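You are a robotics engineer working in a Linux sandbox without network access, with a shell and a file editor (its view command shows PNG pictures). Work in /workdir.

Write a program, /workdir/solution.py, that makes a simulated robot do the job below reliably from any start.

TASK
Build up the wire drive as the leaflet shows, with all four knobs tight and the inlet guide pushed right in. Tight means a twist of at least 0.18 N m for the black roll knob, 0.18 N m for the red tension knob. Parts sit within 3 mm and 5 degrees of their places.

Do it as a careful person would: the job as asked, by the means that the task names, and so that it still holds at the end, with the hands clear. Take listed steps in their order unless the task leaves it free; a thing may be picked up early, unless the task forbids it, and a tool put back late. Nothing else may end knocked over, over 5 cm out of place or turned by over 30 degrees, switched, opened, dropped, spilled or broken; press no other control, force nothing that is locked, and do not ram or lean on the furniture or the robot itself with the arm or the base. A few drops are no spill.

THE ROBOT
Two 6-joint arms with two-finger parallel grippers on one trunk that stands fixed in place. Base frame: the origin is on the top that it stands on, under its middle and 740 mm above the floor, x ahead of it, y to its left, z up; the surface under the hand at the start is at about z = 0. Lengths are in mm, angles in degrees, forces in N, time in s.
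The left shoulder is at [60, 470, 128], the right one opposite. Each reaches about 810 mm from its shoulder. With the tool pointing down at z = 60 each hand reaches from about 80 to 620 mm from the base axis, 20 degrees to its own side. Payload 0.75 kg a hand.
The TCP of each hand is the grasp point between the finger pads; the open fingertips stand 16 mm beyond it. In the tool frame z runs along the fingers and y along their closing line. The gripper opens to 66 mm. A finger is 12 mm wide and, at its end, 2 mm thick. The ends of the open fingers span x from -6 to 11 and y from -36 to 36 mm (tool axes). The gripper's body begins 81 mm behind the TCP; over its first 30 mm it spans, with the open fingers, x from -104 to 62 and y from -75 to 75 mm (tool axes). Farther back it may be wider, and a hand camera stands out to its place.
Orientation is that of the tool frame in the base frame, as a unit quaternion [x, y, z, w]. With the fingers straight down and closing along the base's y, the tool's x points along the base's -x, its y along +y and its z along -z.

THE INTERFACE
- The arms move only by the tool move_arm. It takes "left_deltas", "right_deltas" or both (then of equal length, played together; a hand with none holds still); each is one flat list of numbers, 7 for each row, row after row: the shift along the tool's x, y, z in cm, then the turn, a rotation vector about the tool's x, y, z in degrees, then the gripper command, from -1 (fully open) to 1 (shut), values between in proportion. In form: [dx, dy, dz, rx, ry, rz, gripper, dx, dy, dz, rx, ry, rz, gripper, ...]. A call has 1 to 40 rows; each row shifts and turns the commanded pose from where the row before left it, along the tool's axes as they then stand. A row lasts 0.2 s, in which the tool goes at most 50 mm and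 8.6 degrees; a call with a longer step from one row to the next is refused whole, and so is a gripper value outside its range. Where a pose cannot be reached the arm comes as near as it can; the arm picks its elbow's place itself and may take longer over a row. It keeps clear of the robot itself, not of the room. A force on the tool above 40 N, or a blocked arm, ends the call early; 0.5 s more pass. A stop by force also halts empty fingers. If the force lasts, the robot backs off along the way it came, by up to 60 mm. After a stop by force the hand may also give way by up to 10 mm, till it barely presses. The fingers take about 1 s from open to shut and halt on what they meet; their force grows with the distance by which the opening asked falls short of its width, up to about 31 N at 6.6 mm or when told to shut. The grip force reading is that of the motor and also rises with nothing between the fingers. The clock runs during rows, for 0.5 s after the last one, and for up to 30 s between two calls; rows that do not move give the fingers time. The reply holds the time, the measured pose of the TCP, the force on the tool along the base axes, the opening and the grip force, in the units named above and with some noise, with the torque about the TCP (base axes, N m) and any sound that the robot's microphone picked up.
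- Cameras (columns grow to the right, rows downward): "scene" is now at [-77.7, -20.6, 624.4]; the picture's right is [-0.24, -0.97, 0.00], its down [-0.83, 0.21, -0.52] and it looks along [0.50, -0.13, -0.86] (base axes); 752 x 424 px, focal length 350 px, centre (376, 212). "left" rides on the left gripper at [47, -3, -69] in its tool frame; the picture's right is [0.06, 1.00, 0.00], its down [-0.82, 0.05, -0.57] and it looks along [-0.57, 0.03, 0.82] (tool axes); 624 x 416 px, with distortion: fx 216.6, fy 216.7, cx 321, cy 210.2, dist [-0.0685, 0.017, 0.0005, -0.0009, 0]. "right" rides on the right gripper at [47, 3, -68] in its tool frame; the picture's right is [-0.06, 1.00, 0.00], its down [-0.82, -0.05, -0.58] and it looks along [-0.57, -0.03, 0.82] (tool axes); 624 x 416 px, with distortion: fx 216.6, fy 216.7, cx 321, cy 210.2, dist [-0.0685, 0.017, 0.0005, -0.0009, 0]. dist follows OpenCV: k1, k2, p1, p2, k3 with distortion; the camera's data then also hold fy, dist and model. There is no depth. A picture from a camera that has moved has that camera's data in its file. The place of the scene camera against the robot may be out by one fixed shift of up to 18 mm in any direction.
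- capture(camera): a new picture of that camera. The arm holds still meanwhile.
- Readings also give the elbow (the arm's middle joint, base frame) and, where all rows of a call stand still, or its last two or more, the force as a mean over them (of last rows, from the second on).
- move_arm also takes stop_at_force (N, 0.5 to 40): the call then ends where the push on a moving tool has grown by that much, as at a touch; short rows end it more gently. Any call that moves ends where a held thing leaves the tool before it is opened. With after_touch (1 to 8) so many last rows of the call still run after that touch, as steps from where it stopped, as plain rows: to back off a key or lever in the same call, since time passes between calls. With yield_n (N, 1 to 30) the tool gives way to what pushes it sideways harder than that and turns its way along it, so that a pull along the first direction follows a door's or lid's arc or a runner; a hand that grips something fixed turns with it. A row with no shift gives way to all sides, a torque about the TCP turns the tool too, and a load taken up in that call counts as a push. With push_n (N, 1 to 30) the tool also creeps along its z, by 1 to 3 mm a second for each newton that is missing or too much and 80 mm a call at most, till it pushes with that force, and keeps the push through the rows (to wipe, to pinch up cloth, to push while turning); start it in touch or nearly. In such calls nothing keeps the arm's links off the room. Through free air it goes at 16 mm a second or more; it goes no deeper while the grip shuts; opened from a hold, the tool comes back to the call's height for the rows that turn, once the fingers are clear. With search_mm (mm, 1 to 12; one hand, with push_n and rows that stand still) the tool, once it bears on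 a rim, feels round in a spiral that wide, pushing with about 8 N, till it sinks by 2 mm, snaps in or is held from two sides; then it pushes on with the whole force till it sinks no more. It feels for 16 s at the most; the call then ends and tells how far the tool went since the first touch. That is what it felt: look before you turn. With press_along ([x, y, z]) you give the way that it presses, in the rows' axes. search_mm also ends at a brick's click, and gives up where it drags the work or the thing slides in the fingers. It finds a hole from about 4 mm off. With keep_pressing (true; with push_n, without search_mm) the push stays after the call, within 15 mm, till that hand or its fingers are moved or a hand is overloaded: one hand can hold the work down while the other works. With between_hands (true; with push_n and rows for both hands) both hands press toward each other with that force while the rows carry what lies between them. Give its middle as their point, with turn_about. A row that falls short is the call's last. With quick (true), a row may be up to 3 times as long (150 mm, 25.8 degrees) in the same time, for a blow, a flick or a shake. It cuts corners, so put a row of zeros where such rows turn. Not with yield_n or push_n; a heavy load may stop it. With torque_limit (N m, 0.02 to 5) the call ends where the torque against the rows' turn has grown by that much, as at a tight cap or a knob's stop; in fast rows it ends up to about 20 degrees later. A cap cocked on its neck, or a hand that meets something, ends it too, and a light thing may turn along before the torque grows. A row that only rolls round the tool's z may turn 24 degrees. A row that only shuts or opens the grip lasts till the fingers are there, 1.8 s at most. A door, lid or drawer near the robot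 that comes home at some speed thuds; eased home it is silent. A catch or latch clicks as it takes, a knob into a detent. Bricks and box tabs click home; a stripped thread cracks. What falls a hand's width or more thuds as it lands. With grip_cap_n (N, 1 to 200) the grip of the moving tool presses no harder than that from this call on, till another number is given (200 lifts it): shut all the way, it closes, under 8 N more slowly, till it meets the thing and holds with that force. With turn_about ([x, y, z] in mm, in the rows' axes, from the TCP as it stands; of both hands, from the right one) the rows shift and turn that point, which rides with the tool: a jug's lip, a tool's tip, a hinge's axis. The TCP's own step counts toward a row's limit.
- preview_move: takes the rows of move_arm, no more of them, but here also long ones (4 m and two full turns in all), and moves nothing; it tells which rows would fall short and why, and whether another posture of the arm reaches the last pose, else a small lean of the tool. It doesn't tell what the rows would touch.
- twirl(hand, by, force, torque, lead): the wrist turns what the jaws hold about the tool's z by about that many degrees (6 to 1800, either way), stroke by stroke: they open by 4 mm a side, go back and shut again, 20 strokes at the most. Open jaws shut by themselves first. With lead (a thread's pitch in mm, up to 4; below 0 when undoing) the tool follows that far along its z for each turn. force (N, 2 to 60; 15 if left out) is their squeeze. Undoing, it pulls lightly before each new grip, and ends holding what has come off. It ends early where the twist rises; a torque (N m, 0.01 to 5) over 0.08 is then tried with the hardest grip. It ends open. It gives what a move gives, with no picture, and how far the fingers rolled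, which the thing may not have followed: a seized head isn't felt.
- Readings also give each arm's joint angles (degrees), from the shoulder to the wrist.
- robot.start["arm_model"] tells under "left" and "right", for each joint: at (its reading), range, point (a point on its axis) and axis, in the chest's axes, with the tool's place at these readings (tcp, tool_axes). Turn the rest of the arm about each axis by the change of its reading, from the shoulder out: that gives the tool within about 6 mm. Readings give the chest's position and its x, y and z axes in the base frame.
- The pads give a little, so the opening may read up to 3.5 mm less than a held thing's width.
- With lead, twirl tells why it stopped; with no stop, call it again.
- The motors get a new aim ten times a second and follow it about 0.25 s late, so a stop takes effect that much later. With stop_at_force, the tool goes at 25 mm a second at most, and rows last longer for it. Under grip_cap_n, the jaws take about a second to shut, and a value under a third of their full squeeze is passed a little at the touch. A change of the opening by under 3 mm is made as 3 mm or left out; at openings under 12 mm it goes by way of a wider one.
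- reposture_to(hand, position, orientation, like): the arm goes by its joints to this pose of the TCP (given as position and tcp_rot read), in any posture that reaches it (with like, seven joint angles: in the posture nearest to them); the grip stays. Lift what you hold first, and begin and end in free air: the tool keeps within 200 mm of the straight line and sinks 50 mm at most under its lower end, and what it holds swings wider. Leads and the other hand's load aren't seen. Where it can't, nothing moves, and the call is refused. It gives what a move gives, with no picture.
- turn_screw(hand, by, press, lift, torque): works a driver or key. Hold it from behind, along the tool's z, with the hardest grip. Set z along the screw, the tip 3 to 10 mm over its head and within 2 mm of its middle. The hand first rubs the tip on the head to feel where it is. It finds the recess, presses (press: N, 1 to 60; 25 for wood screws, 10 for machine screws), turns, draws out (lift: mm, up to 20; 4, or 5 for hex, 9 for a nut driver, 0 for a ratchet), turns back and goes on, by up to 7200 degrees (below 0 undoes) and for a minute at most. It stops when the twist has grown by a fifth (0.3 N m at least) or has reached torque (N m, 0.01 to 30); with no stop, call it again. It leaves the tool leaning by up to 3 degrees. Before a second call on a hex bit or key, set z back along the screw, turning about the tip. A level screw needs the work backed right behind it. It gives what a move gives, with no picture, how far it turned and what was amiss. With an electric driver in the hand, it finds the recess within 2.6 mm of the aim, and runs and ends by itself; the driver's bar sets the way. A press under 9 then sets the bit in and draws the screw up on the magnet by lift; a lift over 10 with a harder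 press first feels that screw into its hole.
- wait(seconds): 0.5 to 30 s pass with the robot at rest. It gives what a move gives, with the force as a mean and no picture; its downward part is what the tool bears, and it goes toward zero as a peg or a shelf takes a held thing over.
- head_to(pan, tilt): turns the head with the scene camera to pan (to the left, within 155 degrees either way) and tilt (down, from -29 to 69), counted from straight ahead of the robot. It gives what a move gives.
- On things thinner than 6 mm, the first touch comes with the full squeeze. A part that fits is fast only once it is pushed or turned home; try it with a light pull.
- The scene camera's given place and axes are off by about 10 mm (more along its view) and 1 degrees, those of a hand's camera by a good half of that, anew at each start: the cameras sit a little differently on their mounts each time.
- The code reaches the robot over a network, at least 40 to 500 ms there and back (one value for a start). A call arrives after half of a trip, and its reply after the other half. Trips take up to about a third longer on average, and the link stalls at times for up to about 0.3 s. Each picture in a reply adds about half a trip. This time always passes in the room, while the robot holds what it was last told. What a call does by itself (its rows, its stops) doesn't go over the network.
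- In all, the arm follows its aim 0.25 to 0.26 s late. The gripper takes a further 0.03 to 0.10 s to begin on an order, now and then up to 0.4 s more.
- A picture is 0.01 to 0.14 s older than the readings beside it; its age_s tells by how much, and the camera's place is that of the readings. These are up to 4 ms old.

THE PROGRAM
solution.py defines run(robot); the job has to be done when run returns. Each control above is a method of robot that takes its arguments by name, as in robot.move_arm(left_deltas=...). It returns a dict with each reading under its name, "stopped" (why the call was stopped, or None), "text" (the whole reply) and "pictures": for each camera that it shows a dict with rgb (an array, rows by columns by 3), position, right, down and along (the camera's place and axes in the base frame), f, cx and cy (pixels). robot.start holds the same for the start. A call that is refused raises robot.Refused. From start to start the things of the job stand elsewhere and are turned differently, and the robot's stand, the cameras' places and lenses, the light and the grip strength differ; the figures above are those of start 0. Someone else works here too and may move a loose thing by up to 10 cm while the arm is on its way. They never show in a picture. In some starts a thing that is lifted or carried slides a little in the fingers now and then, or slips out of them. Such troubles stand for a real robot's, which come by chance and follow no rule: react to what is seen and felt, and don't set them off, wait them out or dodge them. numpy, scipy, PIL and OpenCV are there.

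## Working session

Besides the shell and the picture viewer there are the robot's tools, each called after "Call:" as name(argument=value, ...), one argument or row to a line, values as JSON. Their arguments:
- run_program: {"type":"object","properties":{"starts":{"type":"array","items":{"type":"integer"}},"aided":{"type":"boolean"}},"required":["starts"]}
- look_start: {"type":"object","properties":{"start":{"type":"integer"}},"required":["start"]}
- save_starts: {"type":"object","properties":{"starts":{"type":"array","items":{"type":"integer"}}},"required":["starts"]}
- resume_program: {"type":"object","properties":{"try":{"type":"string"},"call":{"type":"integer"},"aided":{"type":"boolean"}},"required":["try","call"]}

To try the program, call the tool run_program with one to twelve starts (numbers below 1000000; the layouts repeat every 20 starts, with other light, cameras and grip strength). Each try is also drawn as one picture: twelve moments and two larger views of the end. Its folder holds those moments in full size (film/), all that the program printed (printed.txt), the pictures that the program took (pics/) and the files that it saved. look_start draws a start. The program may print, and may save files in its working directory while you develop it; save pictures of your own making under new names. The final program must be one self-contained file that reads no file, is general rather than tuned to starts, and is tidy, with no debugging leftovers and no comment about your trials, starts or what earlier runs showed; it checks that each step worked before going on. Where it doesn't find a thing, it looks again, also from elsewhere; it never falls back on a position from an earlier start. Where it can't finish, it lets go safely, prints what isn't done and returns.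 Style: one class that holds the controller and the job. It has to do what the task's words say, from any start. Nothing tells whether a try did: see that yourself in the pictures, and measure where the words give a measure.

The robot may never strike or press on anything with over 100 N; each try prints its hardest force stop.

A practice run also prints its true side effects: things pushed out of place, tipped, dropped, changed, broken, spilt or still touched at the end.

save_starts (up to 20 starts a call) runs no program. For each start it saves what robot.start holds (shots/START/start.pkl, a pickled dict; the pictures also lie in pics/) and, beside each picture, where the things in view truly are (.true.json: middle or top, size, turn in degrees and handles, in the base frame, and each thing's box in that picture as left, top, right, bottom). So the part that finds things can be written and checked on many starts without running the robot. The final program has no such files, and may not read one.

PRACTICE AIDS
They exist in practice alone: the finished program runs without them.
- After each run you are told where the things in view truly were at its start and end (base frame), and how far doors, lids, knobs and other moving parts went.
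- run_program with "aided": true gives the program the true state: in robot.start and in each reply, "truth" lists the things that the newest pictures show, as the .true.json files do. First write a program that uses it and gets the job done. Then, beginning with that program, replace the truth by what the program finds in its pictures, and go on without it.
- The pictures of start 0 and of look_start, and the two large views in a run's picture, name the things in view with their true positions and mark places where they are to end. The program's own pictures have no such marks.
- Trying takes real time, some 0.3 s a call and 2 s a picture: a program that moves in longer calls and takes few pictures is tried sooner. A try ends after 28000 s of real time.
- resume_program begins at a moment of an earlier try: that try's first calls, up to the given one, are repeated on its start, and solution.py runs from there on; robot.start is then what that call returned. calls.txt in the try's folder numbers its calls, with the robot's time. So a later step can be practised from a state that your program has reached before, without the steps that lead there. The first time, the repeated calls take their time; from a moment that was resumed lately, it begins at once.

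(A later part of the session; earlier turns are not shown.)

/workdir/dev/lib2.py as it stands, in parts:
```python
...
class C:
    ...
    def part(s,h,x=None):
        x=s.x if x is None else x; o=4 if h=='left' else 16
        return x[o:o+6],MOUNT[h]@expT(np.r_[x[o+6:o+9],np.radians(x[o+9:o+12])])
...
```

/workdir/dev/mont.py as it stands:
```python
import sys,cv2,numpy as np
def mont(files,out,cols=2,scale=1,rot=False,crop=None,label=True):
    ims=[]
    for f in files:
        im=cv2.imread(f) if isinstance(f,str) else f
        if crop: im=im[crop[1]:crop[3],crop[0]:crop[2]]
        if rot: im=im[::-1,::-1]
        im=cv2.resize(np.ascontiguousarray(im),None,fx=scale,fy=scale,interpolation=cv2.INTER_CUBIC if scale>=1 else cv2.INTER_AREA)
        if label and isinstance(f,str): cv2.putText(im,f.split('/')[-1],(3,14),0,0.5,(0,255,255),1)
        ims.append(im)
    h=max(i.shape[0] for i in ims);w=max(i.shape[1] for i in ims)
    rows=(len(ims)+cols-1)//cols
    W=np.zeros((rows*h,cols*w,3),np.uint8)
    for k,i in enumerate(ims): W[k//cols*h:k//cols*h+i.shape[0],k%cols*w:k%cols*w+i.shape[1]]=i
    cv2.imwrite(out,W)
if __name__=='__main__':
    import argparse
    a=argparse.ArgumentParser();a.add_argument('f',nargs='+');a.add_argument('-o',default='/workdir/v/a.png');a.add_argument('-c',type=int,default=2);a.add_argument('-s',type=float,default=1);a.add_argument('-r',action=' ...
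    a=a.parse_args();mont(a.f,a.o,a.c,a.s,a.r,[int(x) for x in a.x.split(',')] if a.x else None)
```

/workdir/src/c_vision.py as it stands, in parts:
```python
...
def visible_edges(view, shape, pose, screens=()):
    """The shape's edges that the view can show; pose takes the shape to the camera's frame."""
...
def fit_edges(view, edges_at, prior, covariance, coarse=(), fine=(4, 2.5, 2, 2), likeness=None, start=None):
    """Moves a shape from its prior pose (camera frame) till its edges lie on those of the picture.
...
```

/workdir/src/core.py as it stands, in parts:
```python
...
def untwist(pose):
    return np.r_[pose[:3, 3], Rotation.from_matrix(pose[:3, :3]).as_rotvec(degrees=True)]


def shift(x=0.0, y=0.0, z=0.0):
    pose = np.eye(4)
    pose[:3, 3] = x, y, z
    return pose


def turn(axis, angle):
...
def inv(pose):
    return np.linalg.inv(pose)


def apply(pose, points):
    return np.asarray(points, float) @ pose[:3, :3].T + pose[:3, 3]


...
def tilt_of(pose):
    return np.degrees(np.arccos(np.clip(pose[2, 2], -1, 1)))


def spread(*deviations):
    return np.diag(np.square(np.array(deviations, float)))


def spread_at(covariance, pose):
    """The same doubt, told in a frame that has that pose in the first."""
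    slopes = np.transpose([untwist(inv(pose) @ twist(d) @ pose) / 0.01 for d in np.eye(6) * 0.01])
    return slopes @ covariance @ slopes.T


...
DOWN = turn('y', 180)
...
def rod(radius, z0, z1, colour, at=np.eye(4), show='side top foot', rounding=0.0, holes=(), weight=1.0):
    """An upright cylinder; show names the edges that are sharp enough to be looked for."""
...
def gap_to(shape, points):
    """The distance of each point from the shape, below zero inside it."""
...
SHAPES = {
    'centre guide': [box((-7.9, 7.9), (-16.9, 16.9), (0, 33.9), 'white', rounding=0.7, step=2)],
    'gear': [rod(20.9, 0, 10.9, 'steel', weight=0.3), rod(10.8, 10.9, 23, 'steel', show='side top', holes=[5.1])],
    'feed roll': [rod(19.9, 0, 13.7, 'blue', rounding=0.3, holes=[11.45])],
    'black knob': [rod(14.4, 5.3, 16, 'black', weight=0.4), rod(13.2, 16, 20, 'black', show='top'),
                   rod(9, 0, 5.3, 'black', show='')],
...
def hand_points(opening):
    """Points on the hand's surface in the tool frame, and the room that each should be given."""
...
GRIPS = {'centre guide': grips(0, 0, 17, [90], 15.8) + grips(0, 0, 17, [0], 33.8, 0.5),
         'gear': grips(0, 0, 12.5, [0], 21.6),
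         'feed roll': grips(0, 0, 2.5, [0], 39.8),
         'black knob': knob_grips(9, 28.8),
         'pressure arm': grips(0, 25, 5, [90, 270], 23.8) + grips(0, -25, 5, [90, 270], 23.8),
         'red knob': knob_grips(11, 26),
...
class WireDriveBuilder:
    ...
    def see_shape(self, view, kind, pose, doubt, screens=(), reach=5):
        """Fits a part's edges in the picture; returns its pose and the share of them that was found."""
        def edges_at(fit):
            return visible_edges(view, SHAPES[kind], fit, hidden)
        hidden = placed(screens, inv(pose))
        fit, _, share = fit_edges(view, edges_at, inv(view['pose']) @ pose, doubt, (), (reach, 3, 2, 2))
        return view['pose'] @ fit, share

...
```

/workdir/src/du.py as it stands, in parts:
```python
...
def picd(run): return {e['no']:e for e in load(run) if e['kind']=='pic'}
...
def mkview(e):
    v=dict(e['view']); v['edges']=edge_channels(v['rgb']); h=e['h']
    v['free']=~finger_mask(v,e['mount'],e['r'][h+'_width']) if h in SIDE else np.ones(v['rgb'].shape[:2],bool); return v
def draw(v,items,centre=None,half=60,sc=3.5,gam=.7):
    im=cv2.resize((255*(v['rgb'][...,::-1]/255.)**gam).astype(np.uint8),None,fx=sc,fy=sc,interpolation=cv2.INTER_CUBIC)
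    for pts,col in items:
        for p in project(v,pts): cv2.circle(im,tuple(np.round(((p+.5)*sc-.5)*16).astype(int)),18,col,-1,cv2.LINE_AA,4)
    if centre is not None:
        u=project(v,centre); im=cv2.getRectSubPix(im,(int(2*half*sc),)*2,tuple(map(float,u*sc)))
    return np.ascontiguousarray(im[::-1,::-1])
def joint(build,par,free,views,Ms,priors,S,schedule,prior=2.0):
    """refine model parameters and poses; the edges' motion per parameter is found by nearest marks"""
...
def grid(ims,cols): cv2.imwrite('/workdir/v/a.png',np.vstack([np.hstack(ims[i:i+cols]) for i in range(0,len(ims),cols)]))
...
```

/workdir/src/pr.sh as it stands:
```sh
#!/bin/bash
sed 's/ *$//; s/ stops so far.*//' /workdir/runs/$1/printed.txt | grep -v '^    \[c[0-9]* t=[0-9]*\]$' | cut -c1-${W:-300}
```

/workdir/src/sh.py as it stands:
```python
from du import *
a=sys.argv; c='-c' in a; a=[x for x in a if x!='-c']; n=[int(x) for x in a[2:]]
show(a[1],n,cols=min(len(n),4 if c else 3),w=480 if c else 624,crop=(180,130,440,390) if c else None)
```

View /workdir/v/a.png

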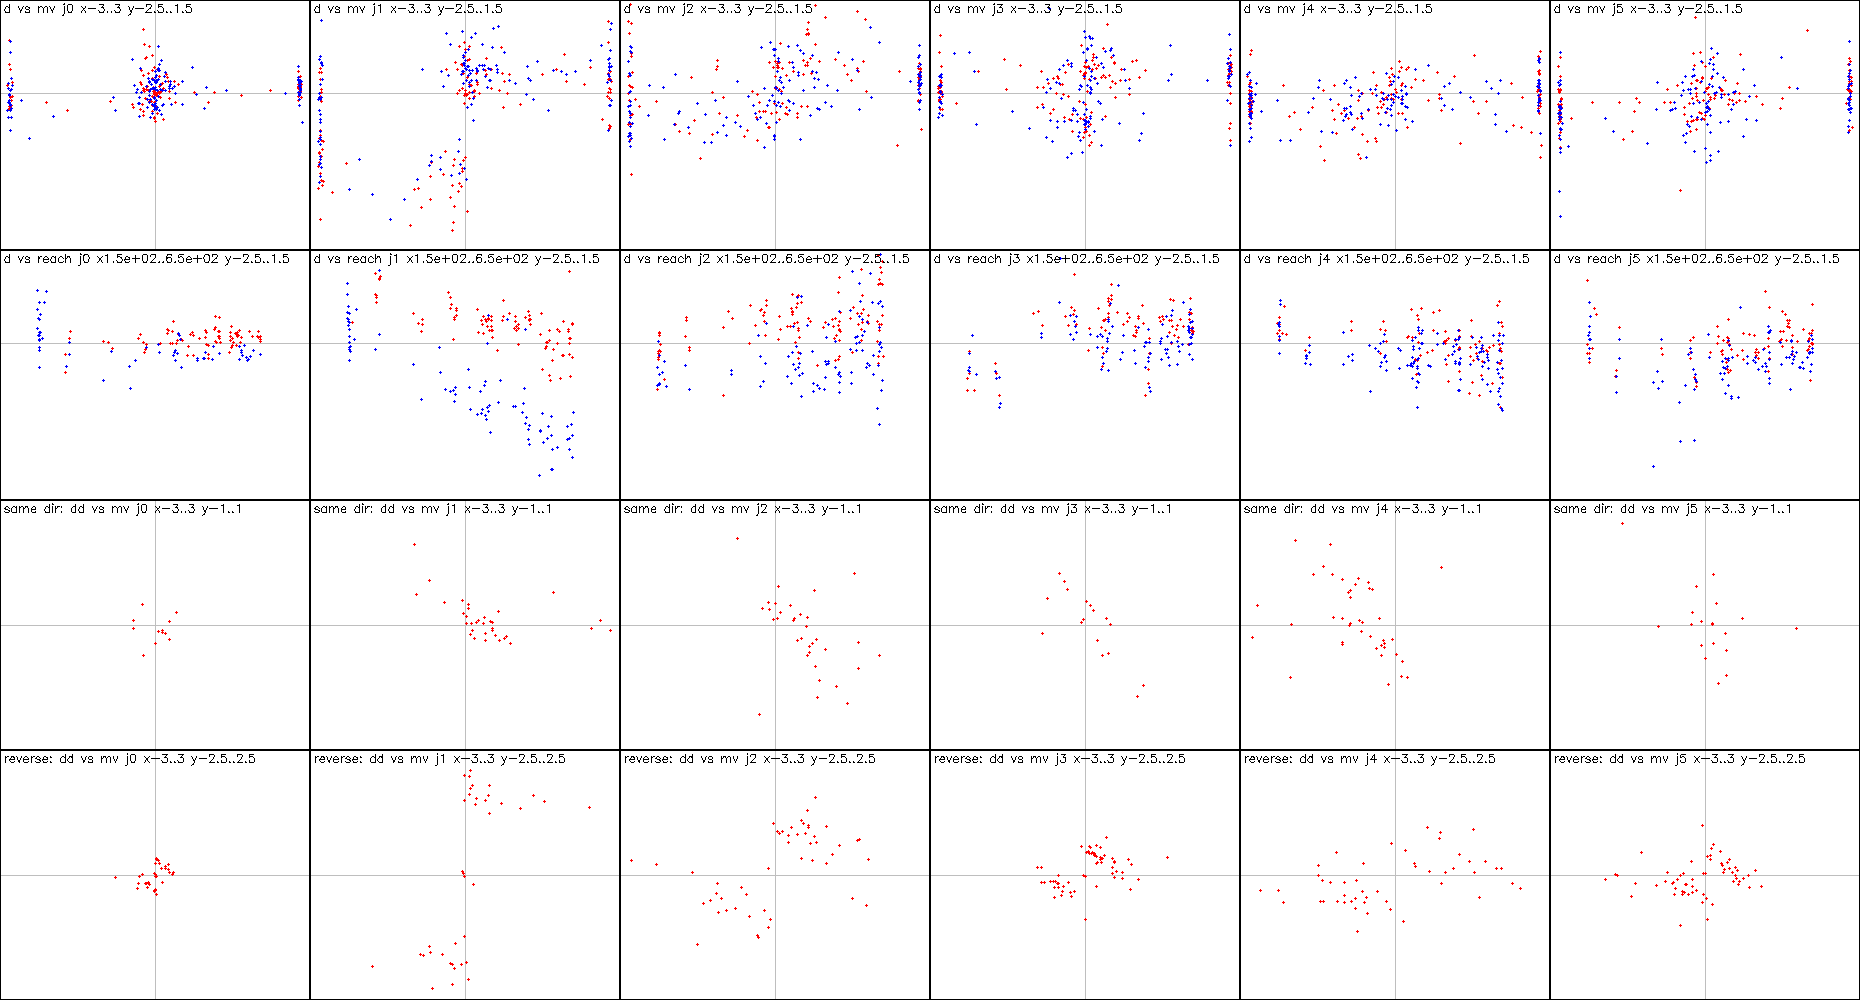

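```bash
cd /workdir; for s in 0 13 3; do src/pr.sh 015_start$s | grep "  seen" | head -20| awk '{printf "%s ", $0; if (NR%2==0) print ""}' | sed 's/   seen//g'; echo; done; cd src; python sh.py 015_start13 83 84 86 87 88 89
```

```text
  #57 (5.47, 0.47) [-0.52  0.14 -0.23  0.09  0.01 -0.1 ]   #58 (4.27, 0.48) [ 0.07  0.34 -0.98  0.27 -0.4   0.  ] 
  #59 (3.24, 0.5) [ 0.17  0.3  -2.33  0.32 -0.51  0.  ]   #60 (1.92, 0.52) [-0.58 -0.2   2.23  0.   -0.38 -0.15] 
  #61 (0.88, 0.46) [ 0.38  0.07 -0.16 -0.03 -0.02  0.  ]   #62 (2.91, 0.5) [-0.29  0.35 -1.61 -0.02  0.23 -0.  ] 
  #69 (5.99, 0.53) [ 0.17 -0.25 -0.7  -0.16 -0.16 -0.18]   #70 (4.88, 0.45) [-0.03 -2.32  0.97  0.58  0.13 -0.15] 
  #71 (3.55, 0.48) [-0.72 -0.15 -0.4   0.54  0.24  0.01]   #72 (2.45, 0.48) [ 0.47  0.63 -1.   -0.18 -0.14  0.16] 
  #73 (1.3, 0.41) [-0.07  1.92 -0.08 -0.44  0.23 -0.11]   #74 (0.26, 0.48) [ 0.44 -1.02  0.03  0.03 -0.07 -0.14] 
  #93 (6.63, 0.74) [ 0.37 -0.87  0.45 -0.08 -0.09  0.08]   #94 (5.52, 0.66) [ 1.74  0.88 -0.51  0.   -0.3   0.37] 
  #95 (4.19, 0.74) [-0.21 -1.41 -0.48 -0.04 -0.19  0.36]   #96 (3.07, 0.75) [ 0.25 -0.3   2.01  0.13 -0.62  0.25] 
  #97 (2.03, 0.74) [ 0.64  0.42 -0.75  0.02  0.31  0.  ]   #98 (0.94, 0.73) [-1.91  0.8  -0.27 -0.27  0.08  0.  ] 
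  #99 (-0.9, 0.75) [-0.3  -0.16 -0.23  0.17 -0.1   0.58]   #106 (6.12, 0.7) [ 1.79 -1.82 -2.69  0.26  0.27 -0.14] 

  #60 (5.27, 0.39) [ 1.94  1.18  0.33 -0.23  0.52 -0.41]   #61 (4.26, 0.44) [-0.71  0.26 -0.53 -0.26  0.35  0.01] 
  #62 (3.0, 0.38) [-0.02 -0.05  1.59 -0.03 -0.31  0.  ]   #63 (2.19, 0.41) [-0.03  0.12 -0.49  0.17  0.3  -0.24] 
  #64 (0.3, 0.37) [-0.49  0.18 -2.3  -0.1   0.55 -0.  ]   #65 (-0.35, 0.51) [ 0.78  0.32 -0.28  0.06  0.25  0.1 ] 
  #72 (6.11, 0.42) [-1.15  0.38 -0.28  0.05 -0.25 -0.15]   #73 (4.86, 0.39) [ 0.22 -0.17  0.43 -0.02 -0.09  0.01] 
  #74 (3.57, 0.39) [-0.36  0.05 -1.03 -0.07  0.01 -0.11]   #75 (2.69, 0.4) [-0.08 -0.71  0.82  0.13 -0.39 -0.25] 
  #76 (1.5, 0.48) [-0.31  1.16 -0.73 -0.32 -0.25  0.09]   #77 (0.18, 0.5) [-0.1  -0.33  1.3   0.18 -0.25 -0.09] 
  #78 (-0.79, 0.38) [-2.04  0.97  1.09 -0.57 -0.25  0.15] 
  #56 (5.89, 0.45) [-0.91 -0.51 -0.13 -0.07 -0.14  0.05]   #57 (4.77, 0.51) [-0.62  0.68 -1.52  0.17 -0.4  -0.33] 
  #58 (3.42, 0.46) [-0.55  0.27 -0.25 -0.09  0.11  0.06]   #59 (2.55, 0.39) [-0.11 -0.25 -0.51 -0.24 -0.34  0.  ] 
  #60 (1.27, 0.4) [ 0.26  0.14 -0.55 -0.3  -0.49  0.01]   #61 (-0.08, 0.39) [ 0.52 -0.03  0.76 -0.15  0.23 -0.07] 
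  #68 (5.94, 0.41) [ 0.6  -0.18 -0.8   0.25  0.33 -0.13]   #69 (4.93, 0.5) [ 0.8  -1.11  0.23  0.01  0.53  0.14] 
  #70 (3.65, 0.44) [ 0.18 -0.65 -2.1   0.27  0.51  0.03]   #71 (2.63, 0.42) [-0.25  0.58  0.42 -0.24 -0.33  0.02] 
  #72 (1.25, 0.49) [-0.84  1.08 -1.67 -0.02  0.03 -0.44]   #73 (0.21, 0.41) [-0.21 -0.53  0.57 -0.16  0.32 -0.32] 
  #74 (-0.84, 0.49) [ 0.14  0.04  0.56 -0.09 -0.39  0.4 ] 
```

View /workdir/v/a.png

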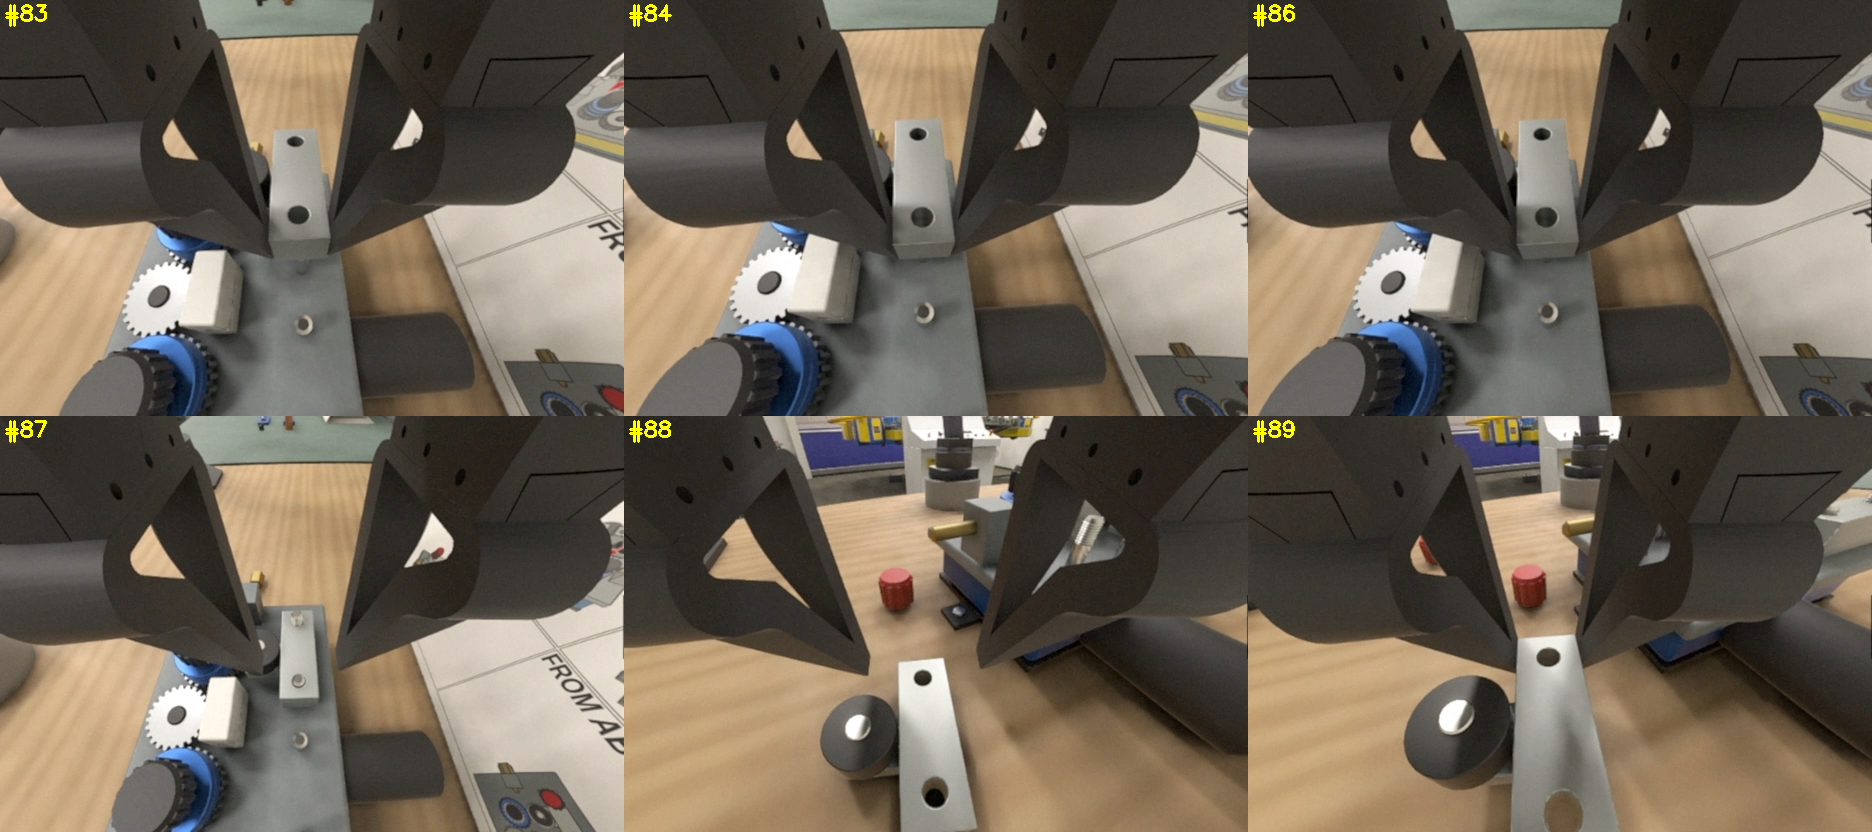

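```bash
cd /workdir/src; cat > t.py <<'E'
from du import *
P=picd('015_start0'); ims=[]
for n in (121,122,123,125,126,128,129,132):
    e=P[n]; v=mkview(e); T=e['tool']; items=[]
    D=e['drive'] if 'drive' in e else shift(*e['state'][:3])@turn('z',e['state'][3]); C=e.get('cam',v['pose'])
    ring=np.array([[4*np.cos(a),98,69+4*np.sin(a)] for a in np.arange(0,6.28,.4)])
    items.append((apply(inv(C)@D,ring),(0,255,0)))
    ims.append(draw(v,items,apply(inv(C)@D,[0,105,69]),half=60,sc=4))
grid(ims,4)
for g in GRIPS['pressure arm'][:12]:
    print(tilt_of(g['pose']@DOWN).round(), [ (gap_to(SHAPES['pressure arm'][1:],apply(inv(g['pose']),hand_points(w)[0]))-hand_points(w)[1]).min().round(1) for w in (24,30,37)])
E
python t.py
```

```text
0.0 [0.2, 0.1, 0.2]
12.0 [-1.5, -2.4, -2.8]
24.0 [-3.9, -5.1, -5.6]
33.0 [-6.1, -6.1, -6.1]
41.0 [-8.4, -8.4, -8.4]
15.0 [5.9, 5.2, 5.0]
0.0 [-0.8, -1.7, -2.1]
12.0 [2.6, 1.9, 1.6]
24.0 [6.5, 5.9, 5.6]
33.0 [9.1, 8.2, 7.2]
41.0 [9.5, 8.8, 7.5]
15.0 [-4.2, -5.5, -6.0]
```

View /workdir/v/a.png

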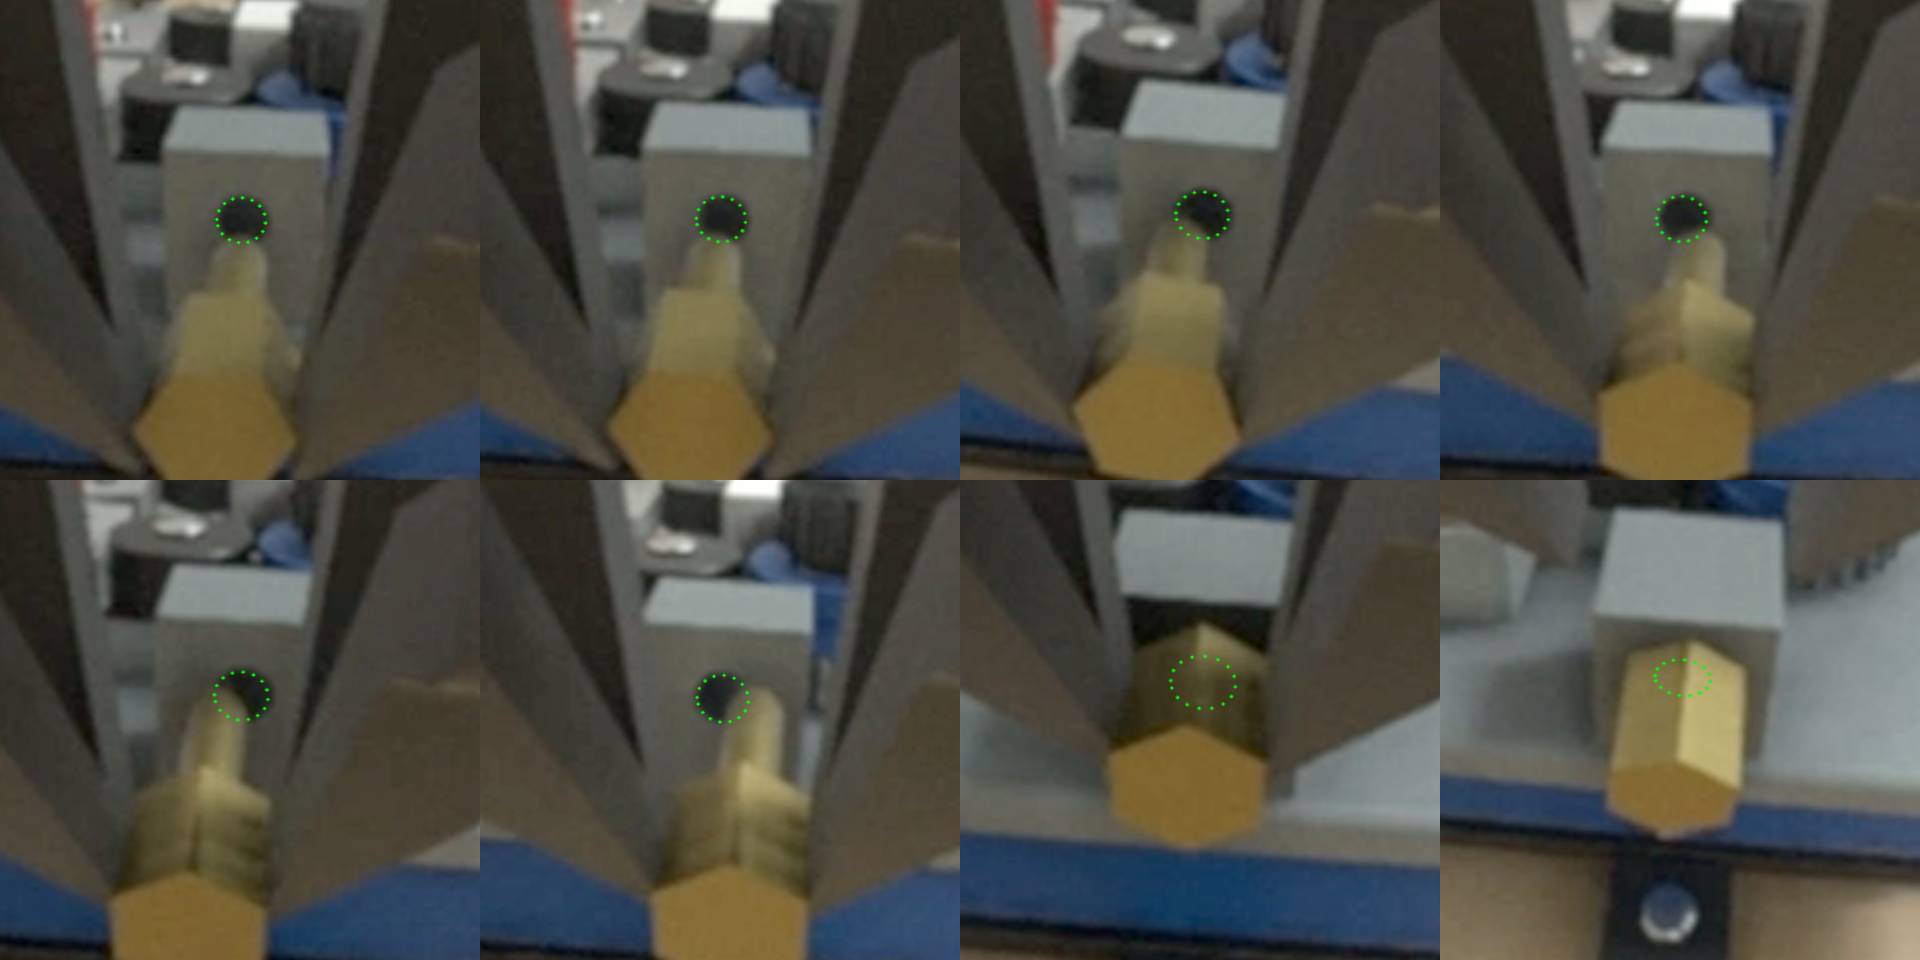

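```bash
cd /workdir/src; cat > t.py <<'E'
from du import *
import time
for run,nos in (('015_start13',(89,84,85,86,81)),('015_start0',(120,125,128,129,55,91,27,30)),('015_start1',(56,57,58))):
  P=picd(run)
  for n in nos:
    e=P[n]; v=mkview(e); h=e['h']; part=e['held'][h]; T=e['tool']
    class R: start=e['r']
    b=WireDriveBuilder(R); out=[]; t0=time.time()
    for x in (0,-4,4):
      for z in (0,-4,4):
        for p in (0,-7,7,-14,14):
            G=shift(x,0,z)@shift(z=8)@turn('y',p)@shift(z=-8)@part['grip']
            pose,sh=b.see_shape(v,part['kind'],T@G,spread_at(spread(2,.5,1.5,1,3,1.5),G)); out.append((round(sh,2),untwist(inv(T)@pose@inv(part['grip']))))
    print(run,n,part['kind'],'first',*out[0],'best',*max(out,key=lambda o:o[0]),'%.1fs'%(time.time()-t0),e['r'][h+'_width'])
E
python t.py
```

```text
015_start13 89 pressure arm first 0.27 [-0.76  0.01  0.41  0.05 -0.09 -1.14] best 0.77 [ 5.57  0.22 -1.06 -0.48  0.06 -1.51] 0.8s 23.7
015_start13 84 pressure arm first 0.48 [ 1.42  0.22 -1.39 -0.23 -0.66 -0.21] best 0.92 [ 1.07  0.12  0.35 -0.01 -7.44 -0.48] 0.7s 23.7
015_start13 85 pressure arm first 0.68 [ 0.04 -0.08 -0.09  0.15 -4.73 -0.71] best 0.91 [-0.34 -0.14  1.33 -0.01 -6.88 -0.85] 0.7s 23.7
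015_start13 86 pressure arm first 0.91 [-0.43 -0.09  1.38 -0.06 -1.98 -0.22] best 0.91 [-0.43 -0.09  1.38 -0.06 -1.98 -0.22] 0.7s 23.7
015_start13 81 pressure arm first 0.88 [-1.92 -0.08 -0.75  0.04  0.14  0.82] best 0.98 [-2.43 -0.09  0.    0.12 -0.45  0.82] 0.7s 23.7
015_start0 120 inlet guide first 0.87 [ 0.26  0.05  0.4  -0.08  0.33  0.34] best 0.88 [ 0.56  0.02 -0.03 -0.05  0.34  0.29] 0.6s 16.8
015_start0 125 inlet guide first 0.61 [ 0.05 -0.06  0.35  0.11  1.29  0.21] best 0.61 [ 0.05 -0.06  0.35  0.11  1.29  0.21] 0.6s 14.7
015_start0 128 inlet guide first 0.49 [ 0.33 -0.03  0.27 -0.   -0.11  0.12] best 0.67 [ 3.17 -0.04 -4.25  0.09 -4.74  0.25] 0.6s 14.7
015_start0 129 inlet guide first 0.31 [ 0.28 -0.07 -0.28  0.1   0.72  0.06] best 0.47 [-0.66 -0.13  0.09  0.14  7.31  0.  ] 0.6s 14.7
015_start0 55 black knob first 0.58 [-0.12 -0.04  0.17  0.05 -0.15 -0.  ] best 0.67 [-1.82  0.01  0.    0.11  6.64 -0.02] 0.6s 28.0
015_start0 91 red knob first 0.79 [ 0.06 -0.01 -0.1  -0.01  0.18  0.  ] best 0.79 [ 0.06 -0.01 -0.1  -0.01  0.18  0.  ] 0.6s 25.5
015_start0 27 gear first 0.8 [ 0.44 -0.19  0.15  0.19 -0.41 -0.14] best 0.8 [ 0.44 -0.19  0.15  0.19 -0.41 -0.14] 0.6s 21.0
015_start0 30 gear first 0.66 [ 0.79 -0.04 -0.98  0.07 -1.43 -0.02] best 0.76 [ 1.48 -0.02 -1.17 -0.   -6.75 -0.03] 0.6s 21.0
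015_start1 56 black knob first 0.25 [-0.14 -0.03 -0.03  0.03 -0.31  0.  ] best 0.47 [-4.8  -0.11  3.95  0.12  7.18  0.07] 0.5s 0.0
015_start1 57 black knob first 0.2 [ 0.07 -0.02  0.13  0.02  0.05  0.  ] best 0.31 [ 2.11 -0.18  4.07  0.23 14.44 -0.08] 0.5s 0.0
015_start1 58 black knob first 0.25 [-0.22  0.05  0.09 -0.07 -0.49 -0.01] best 0.58 [-3.87 -0.08  3.83  0.1  -7.75  0.06] 0.6s 0.0
```

```bash
cd /workdir/src; cat > t.py <<'E'
from du import *
ims=[]
for run,nos in (('015_start0',(55,27,30,91)),('015_start13',(56,30,36,70)),('015_start3',(52,28,35,66))):
  P=picd(run)
  for n in nos:
    e=P[n]; v=mkview(e); h=e['h']; part=e['held'][h]; T=e['tool']
    class R: start=e['r']
    b=WireDriveBuilder(R); G=part['grip']
    pose,sh=b.see_shape(v,part['kind'],T@G,spread_at(spread(2,.5,1.5,1,1,1.5),G)); M=inv(v['pose'])@pose
    r=visible_edges(v,SHAPES[part['kind']],M); im=draw(v,[(apply(M,r[:,:3]),(0,255,0))],apply(M,[0,0,12]),half=66,sc=3.5,gam=.55); cv2.putText(im,'%d %.2f'%(n,sh),(5,20),0,.7,(0,255,255),2); ims.append(im)
grid(ims,4)
E
python t.py
```

```text
(no output)
```

View /workdir/v/a.png

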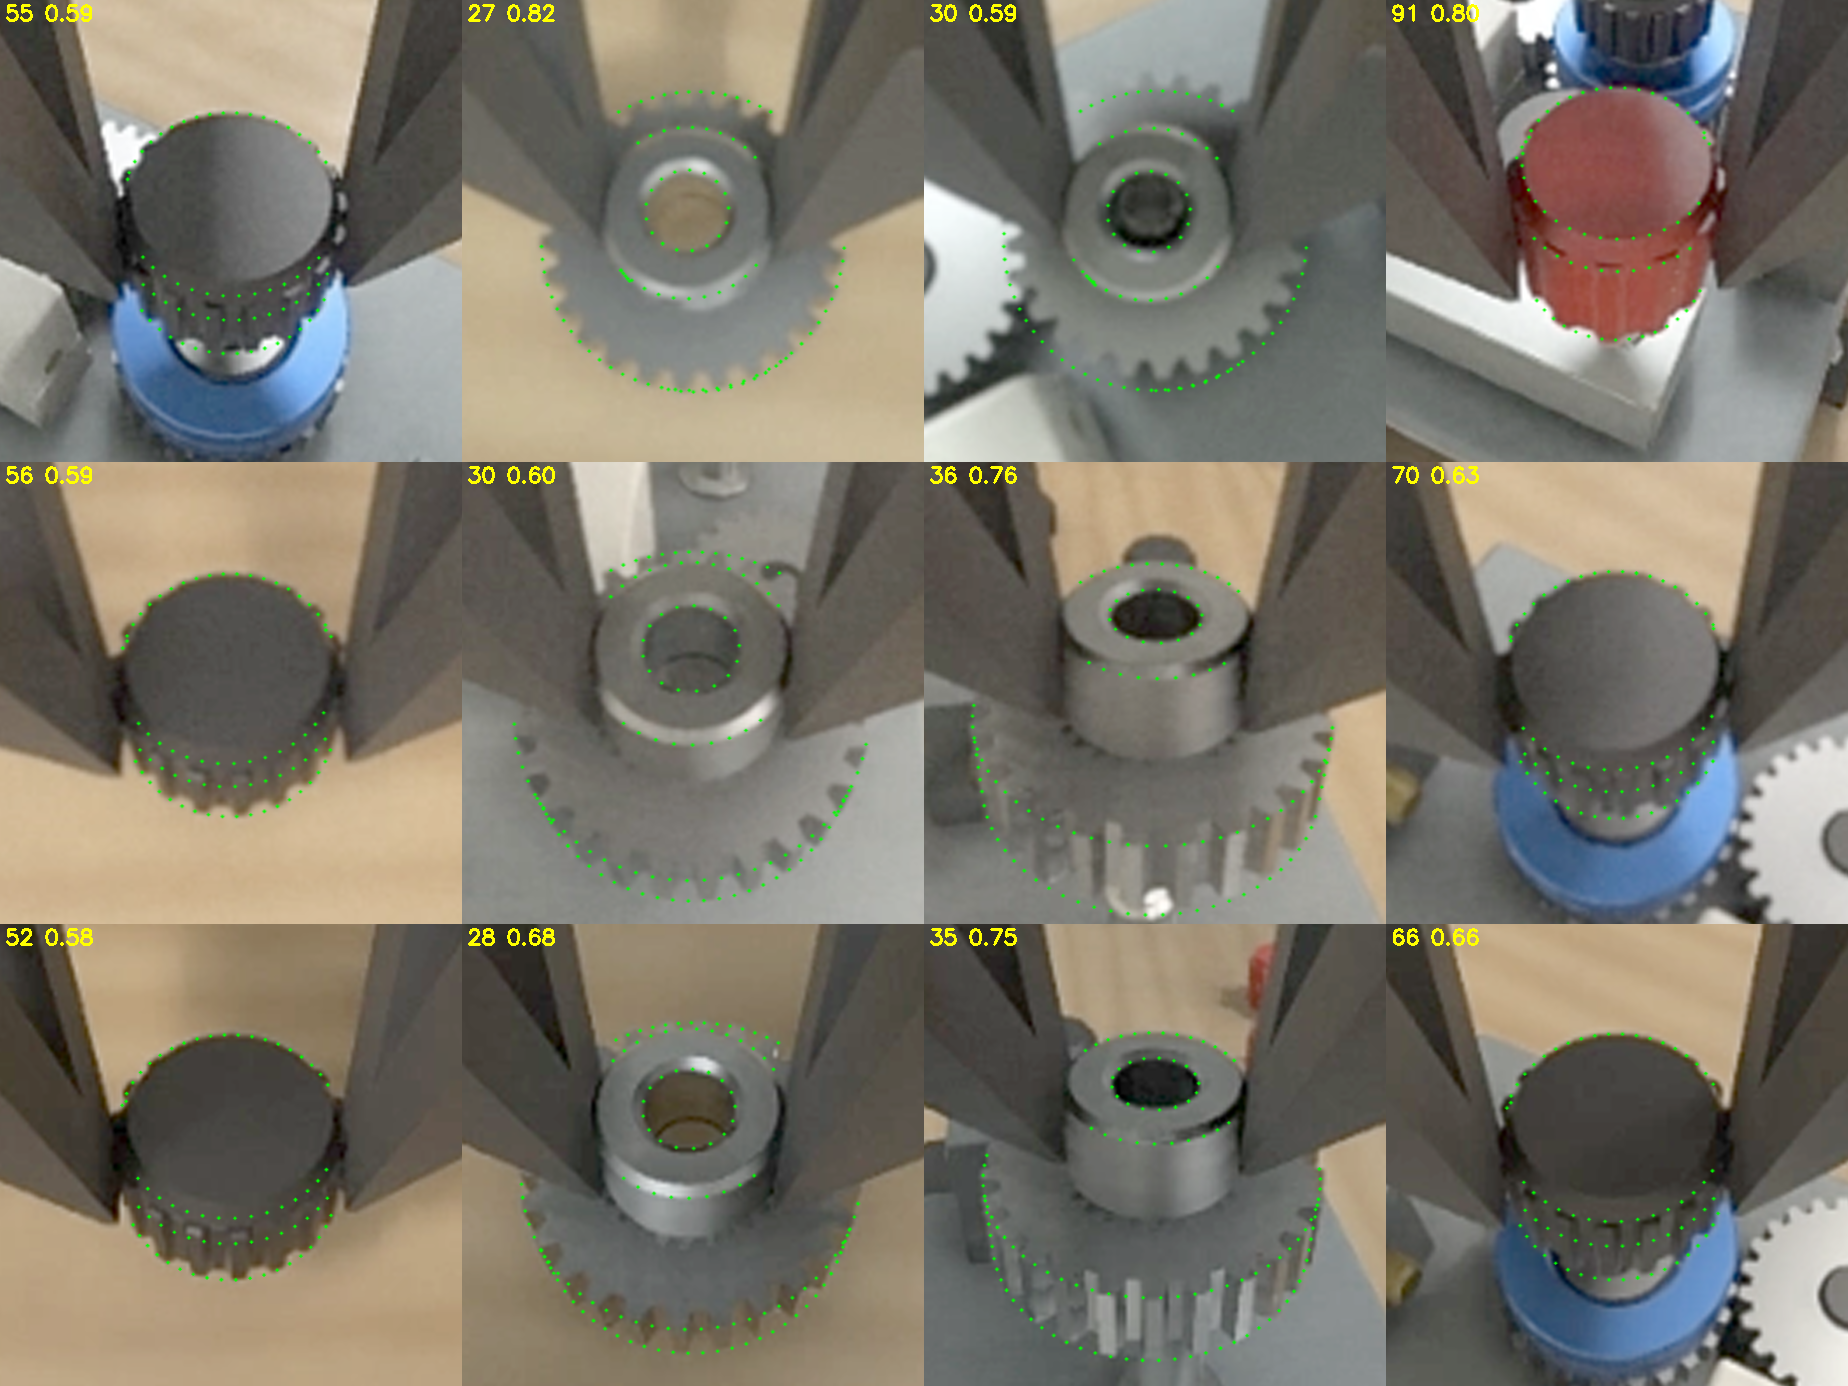

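```bash
cd /workdir/src; cat > t.py <<'E'
from du import *
def data(kind):
    V,M=[],[]
    for run in ('015_start0','015_start13','015_start3','015_start1'):
        k=0
        for n,e in picd(run).items():
            h=e['h']
            if h=='scene' or not e['held'][h] or e['held'][h]['kind']!=kind or abs(e['r'][h+'_width']-e['held'][h]['width'])>3: continue
            T=e['tool']; G=e['held'][h]['grip']
            if (T@G)[2,3]<60 or (T@G)[2,3]>88:
                v=mkview(e); V.append(v); M.append(inv(v['pose'])@T@G)
    return V,M
def knob(p): return [rod(14.4,p['z0'],p['z1'],'black',weight=0.4),rod(p['r1'],p['z1'],p['z2'],'black',show='top',weight=.5),rod(p['r2'],p['z2'],20,'black',show='top'),rod(9,0,p['z0'],'black',show='')]
def gear(p): return [rod(p['r0'],0,10.9,'steel',weight=0.3),rod(p['r1'],10.9,p['z1'],'steel',holes=[p['h1']]),rod(p['r2'],p['z1'],23,'steel',show='top',holes=[p['h2']])]
def red(p): return [rod(13,p['z0'],p['z1'],'red',weight=0.4),rod(p['r1'],p['z1'],p['z2'],'red',show='top',weight=.5),rod(p['r2'],p['z2'],28,'red',show='top'),rod(9,0,5.3,'red',show='')]
ims=[]
for kind,f,p in (('black knob',knob,dict(z0=5.3,z1=16,r1=13.4,z2=18.3,r2=11.8)),('gear',gear,dict(r0=20.9,r1=10.8,z1=21.9,h1=5.1,r2=9.7,h2=6.1)),('red knob',red,dict(z0=5.3,z1=23.8,r1=12.3,z2=26.3,r2=10.8))):
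    V,M=data(kind); print(kind,len(V)); p,M=joint(f,p,list(p),V,M,list(M),spread(.8,.8,.8,.7,.7,.01),(3,2,2,1.5,1.5),prior=.5)
    for i in np.linspace(0,len(V)-1,4).astype(int):
        r=visible_edges(V[i],f(p),M[i]); sh=fit_edges(V[i],lambda P:visible_edges(V[i],f(p),P),M[i],spread(1,1,1,1,1,1),(),(3,2,2))[2]
        im=draw(V[i],[(apply(M[i],r[:,:3]),(0,255,0))],apply(M[i],[0,0,12]),half=60,sc=3.5,gam=.55); cv2.putText(im,'%.2f'%sh,(5,20),0,.7,(0,255,255),2); ims.append(im)
grid(ims,4)
E
python t.py
```

```text
black knob 15
inl 0.732 med 0.35 {'z0': 4.94, 'z1': 16.92, 'r1': 13.74, 'z2': 17.91, 'r2': 12.25}
gear 28
inl 0.707 med 0.34 {'r0': 21.14, 'r1': 10.85, 'z1': 22.01, 'h1': 5.1, 'r2': 9.87, 'h2': 6.12}
red knob 5
inl 0.722 med 0.403 {'z0': 5.3, 'z1': 23.86, 'r1': 12.56, 'z2': 26.06, 'r2': 11.09}
```

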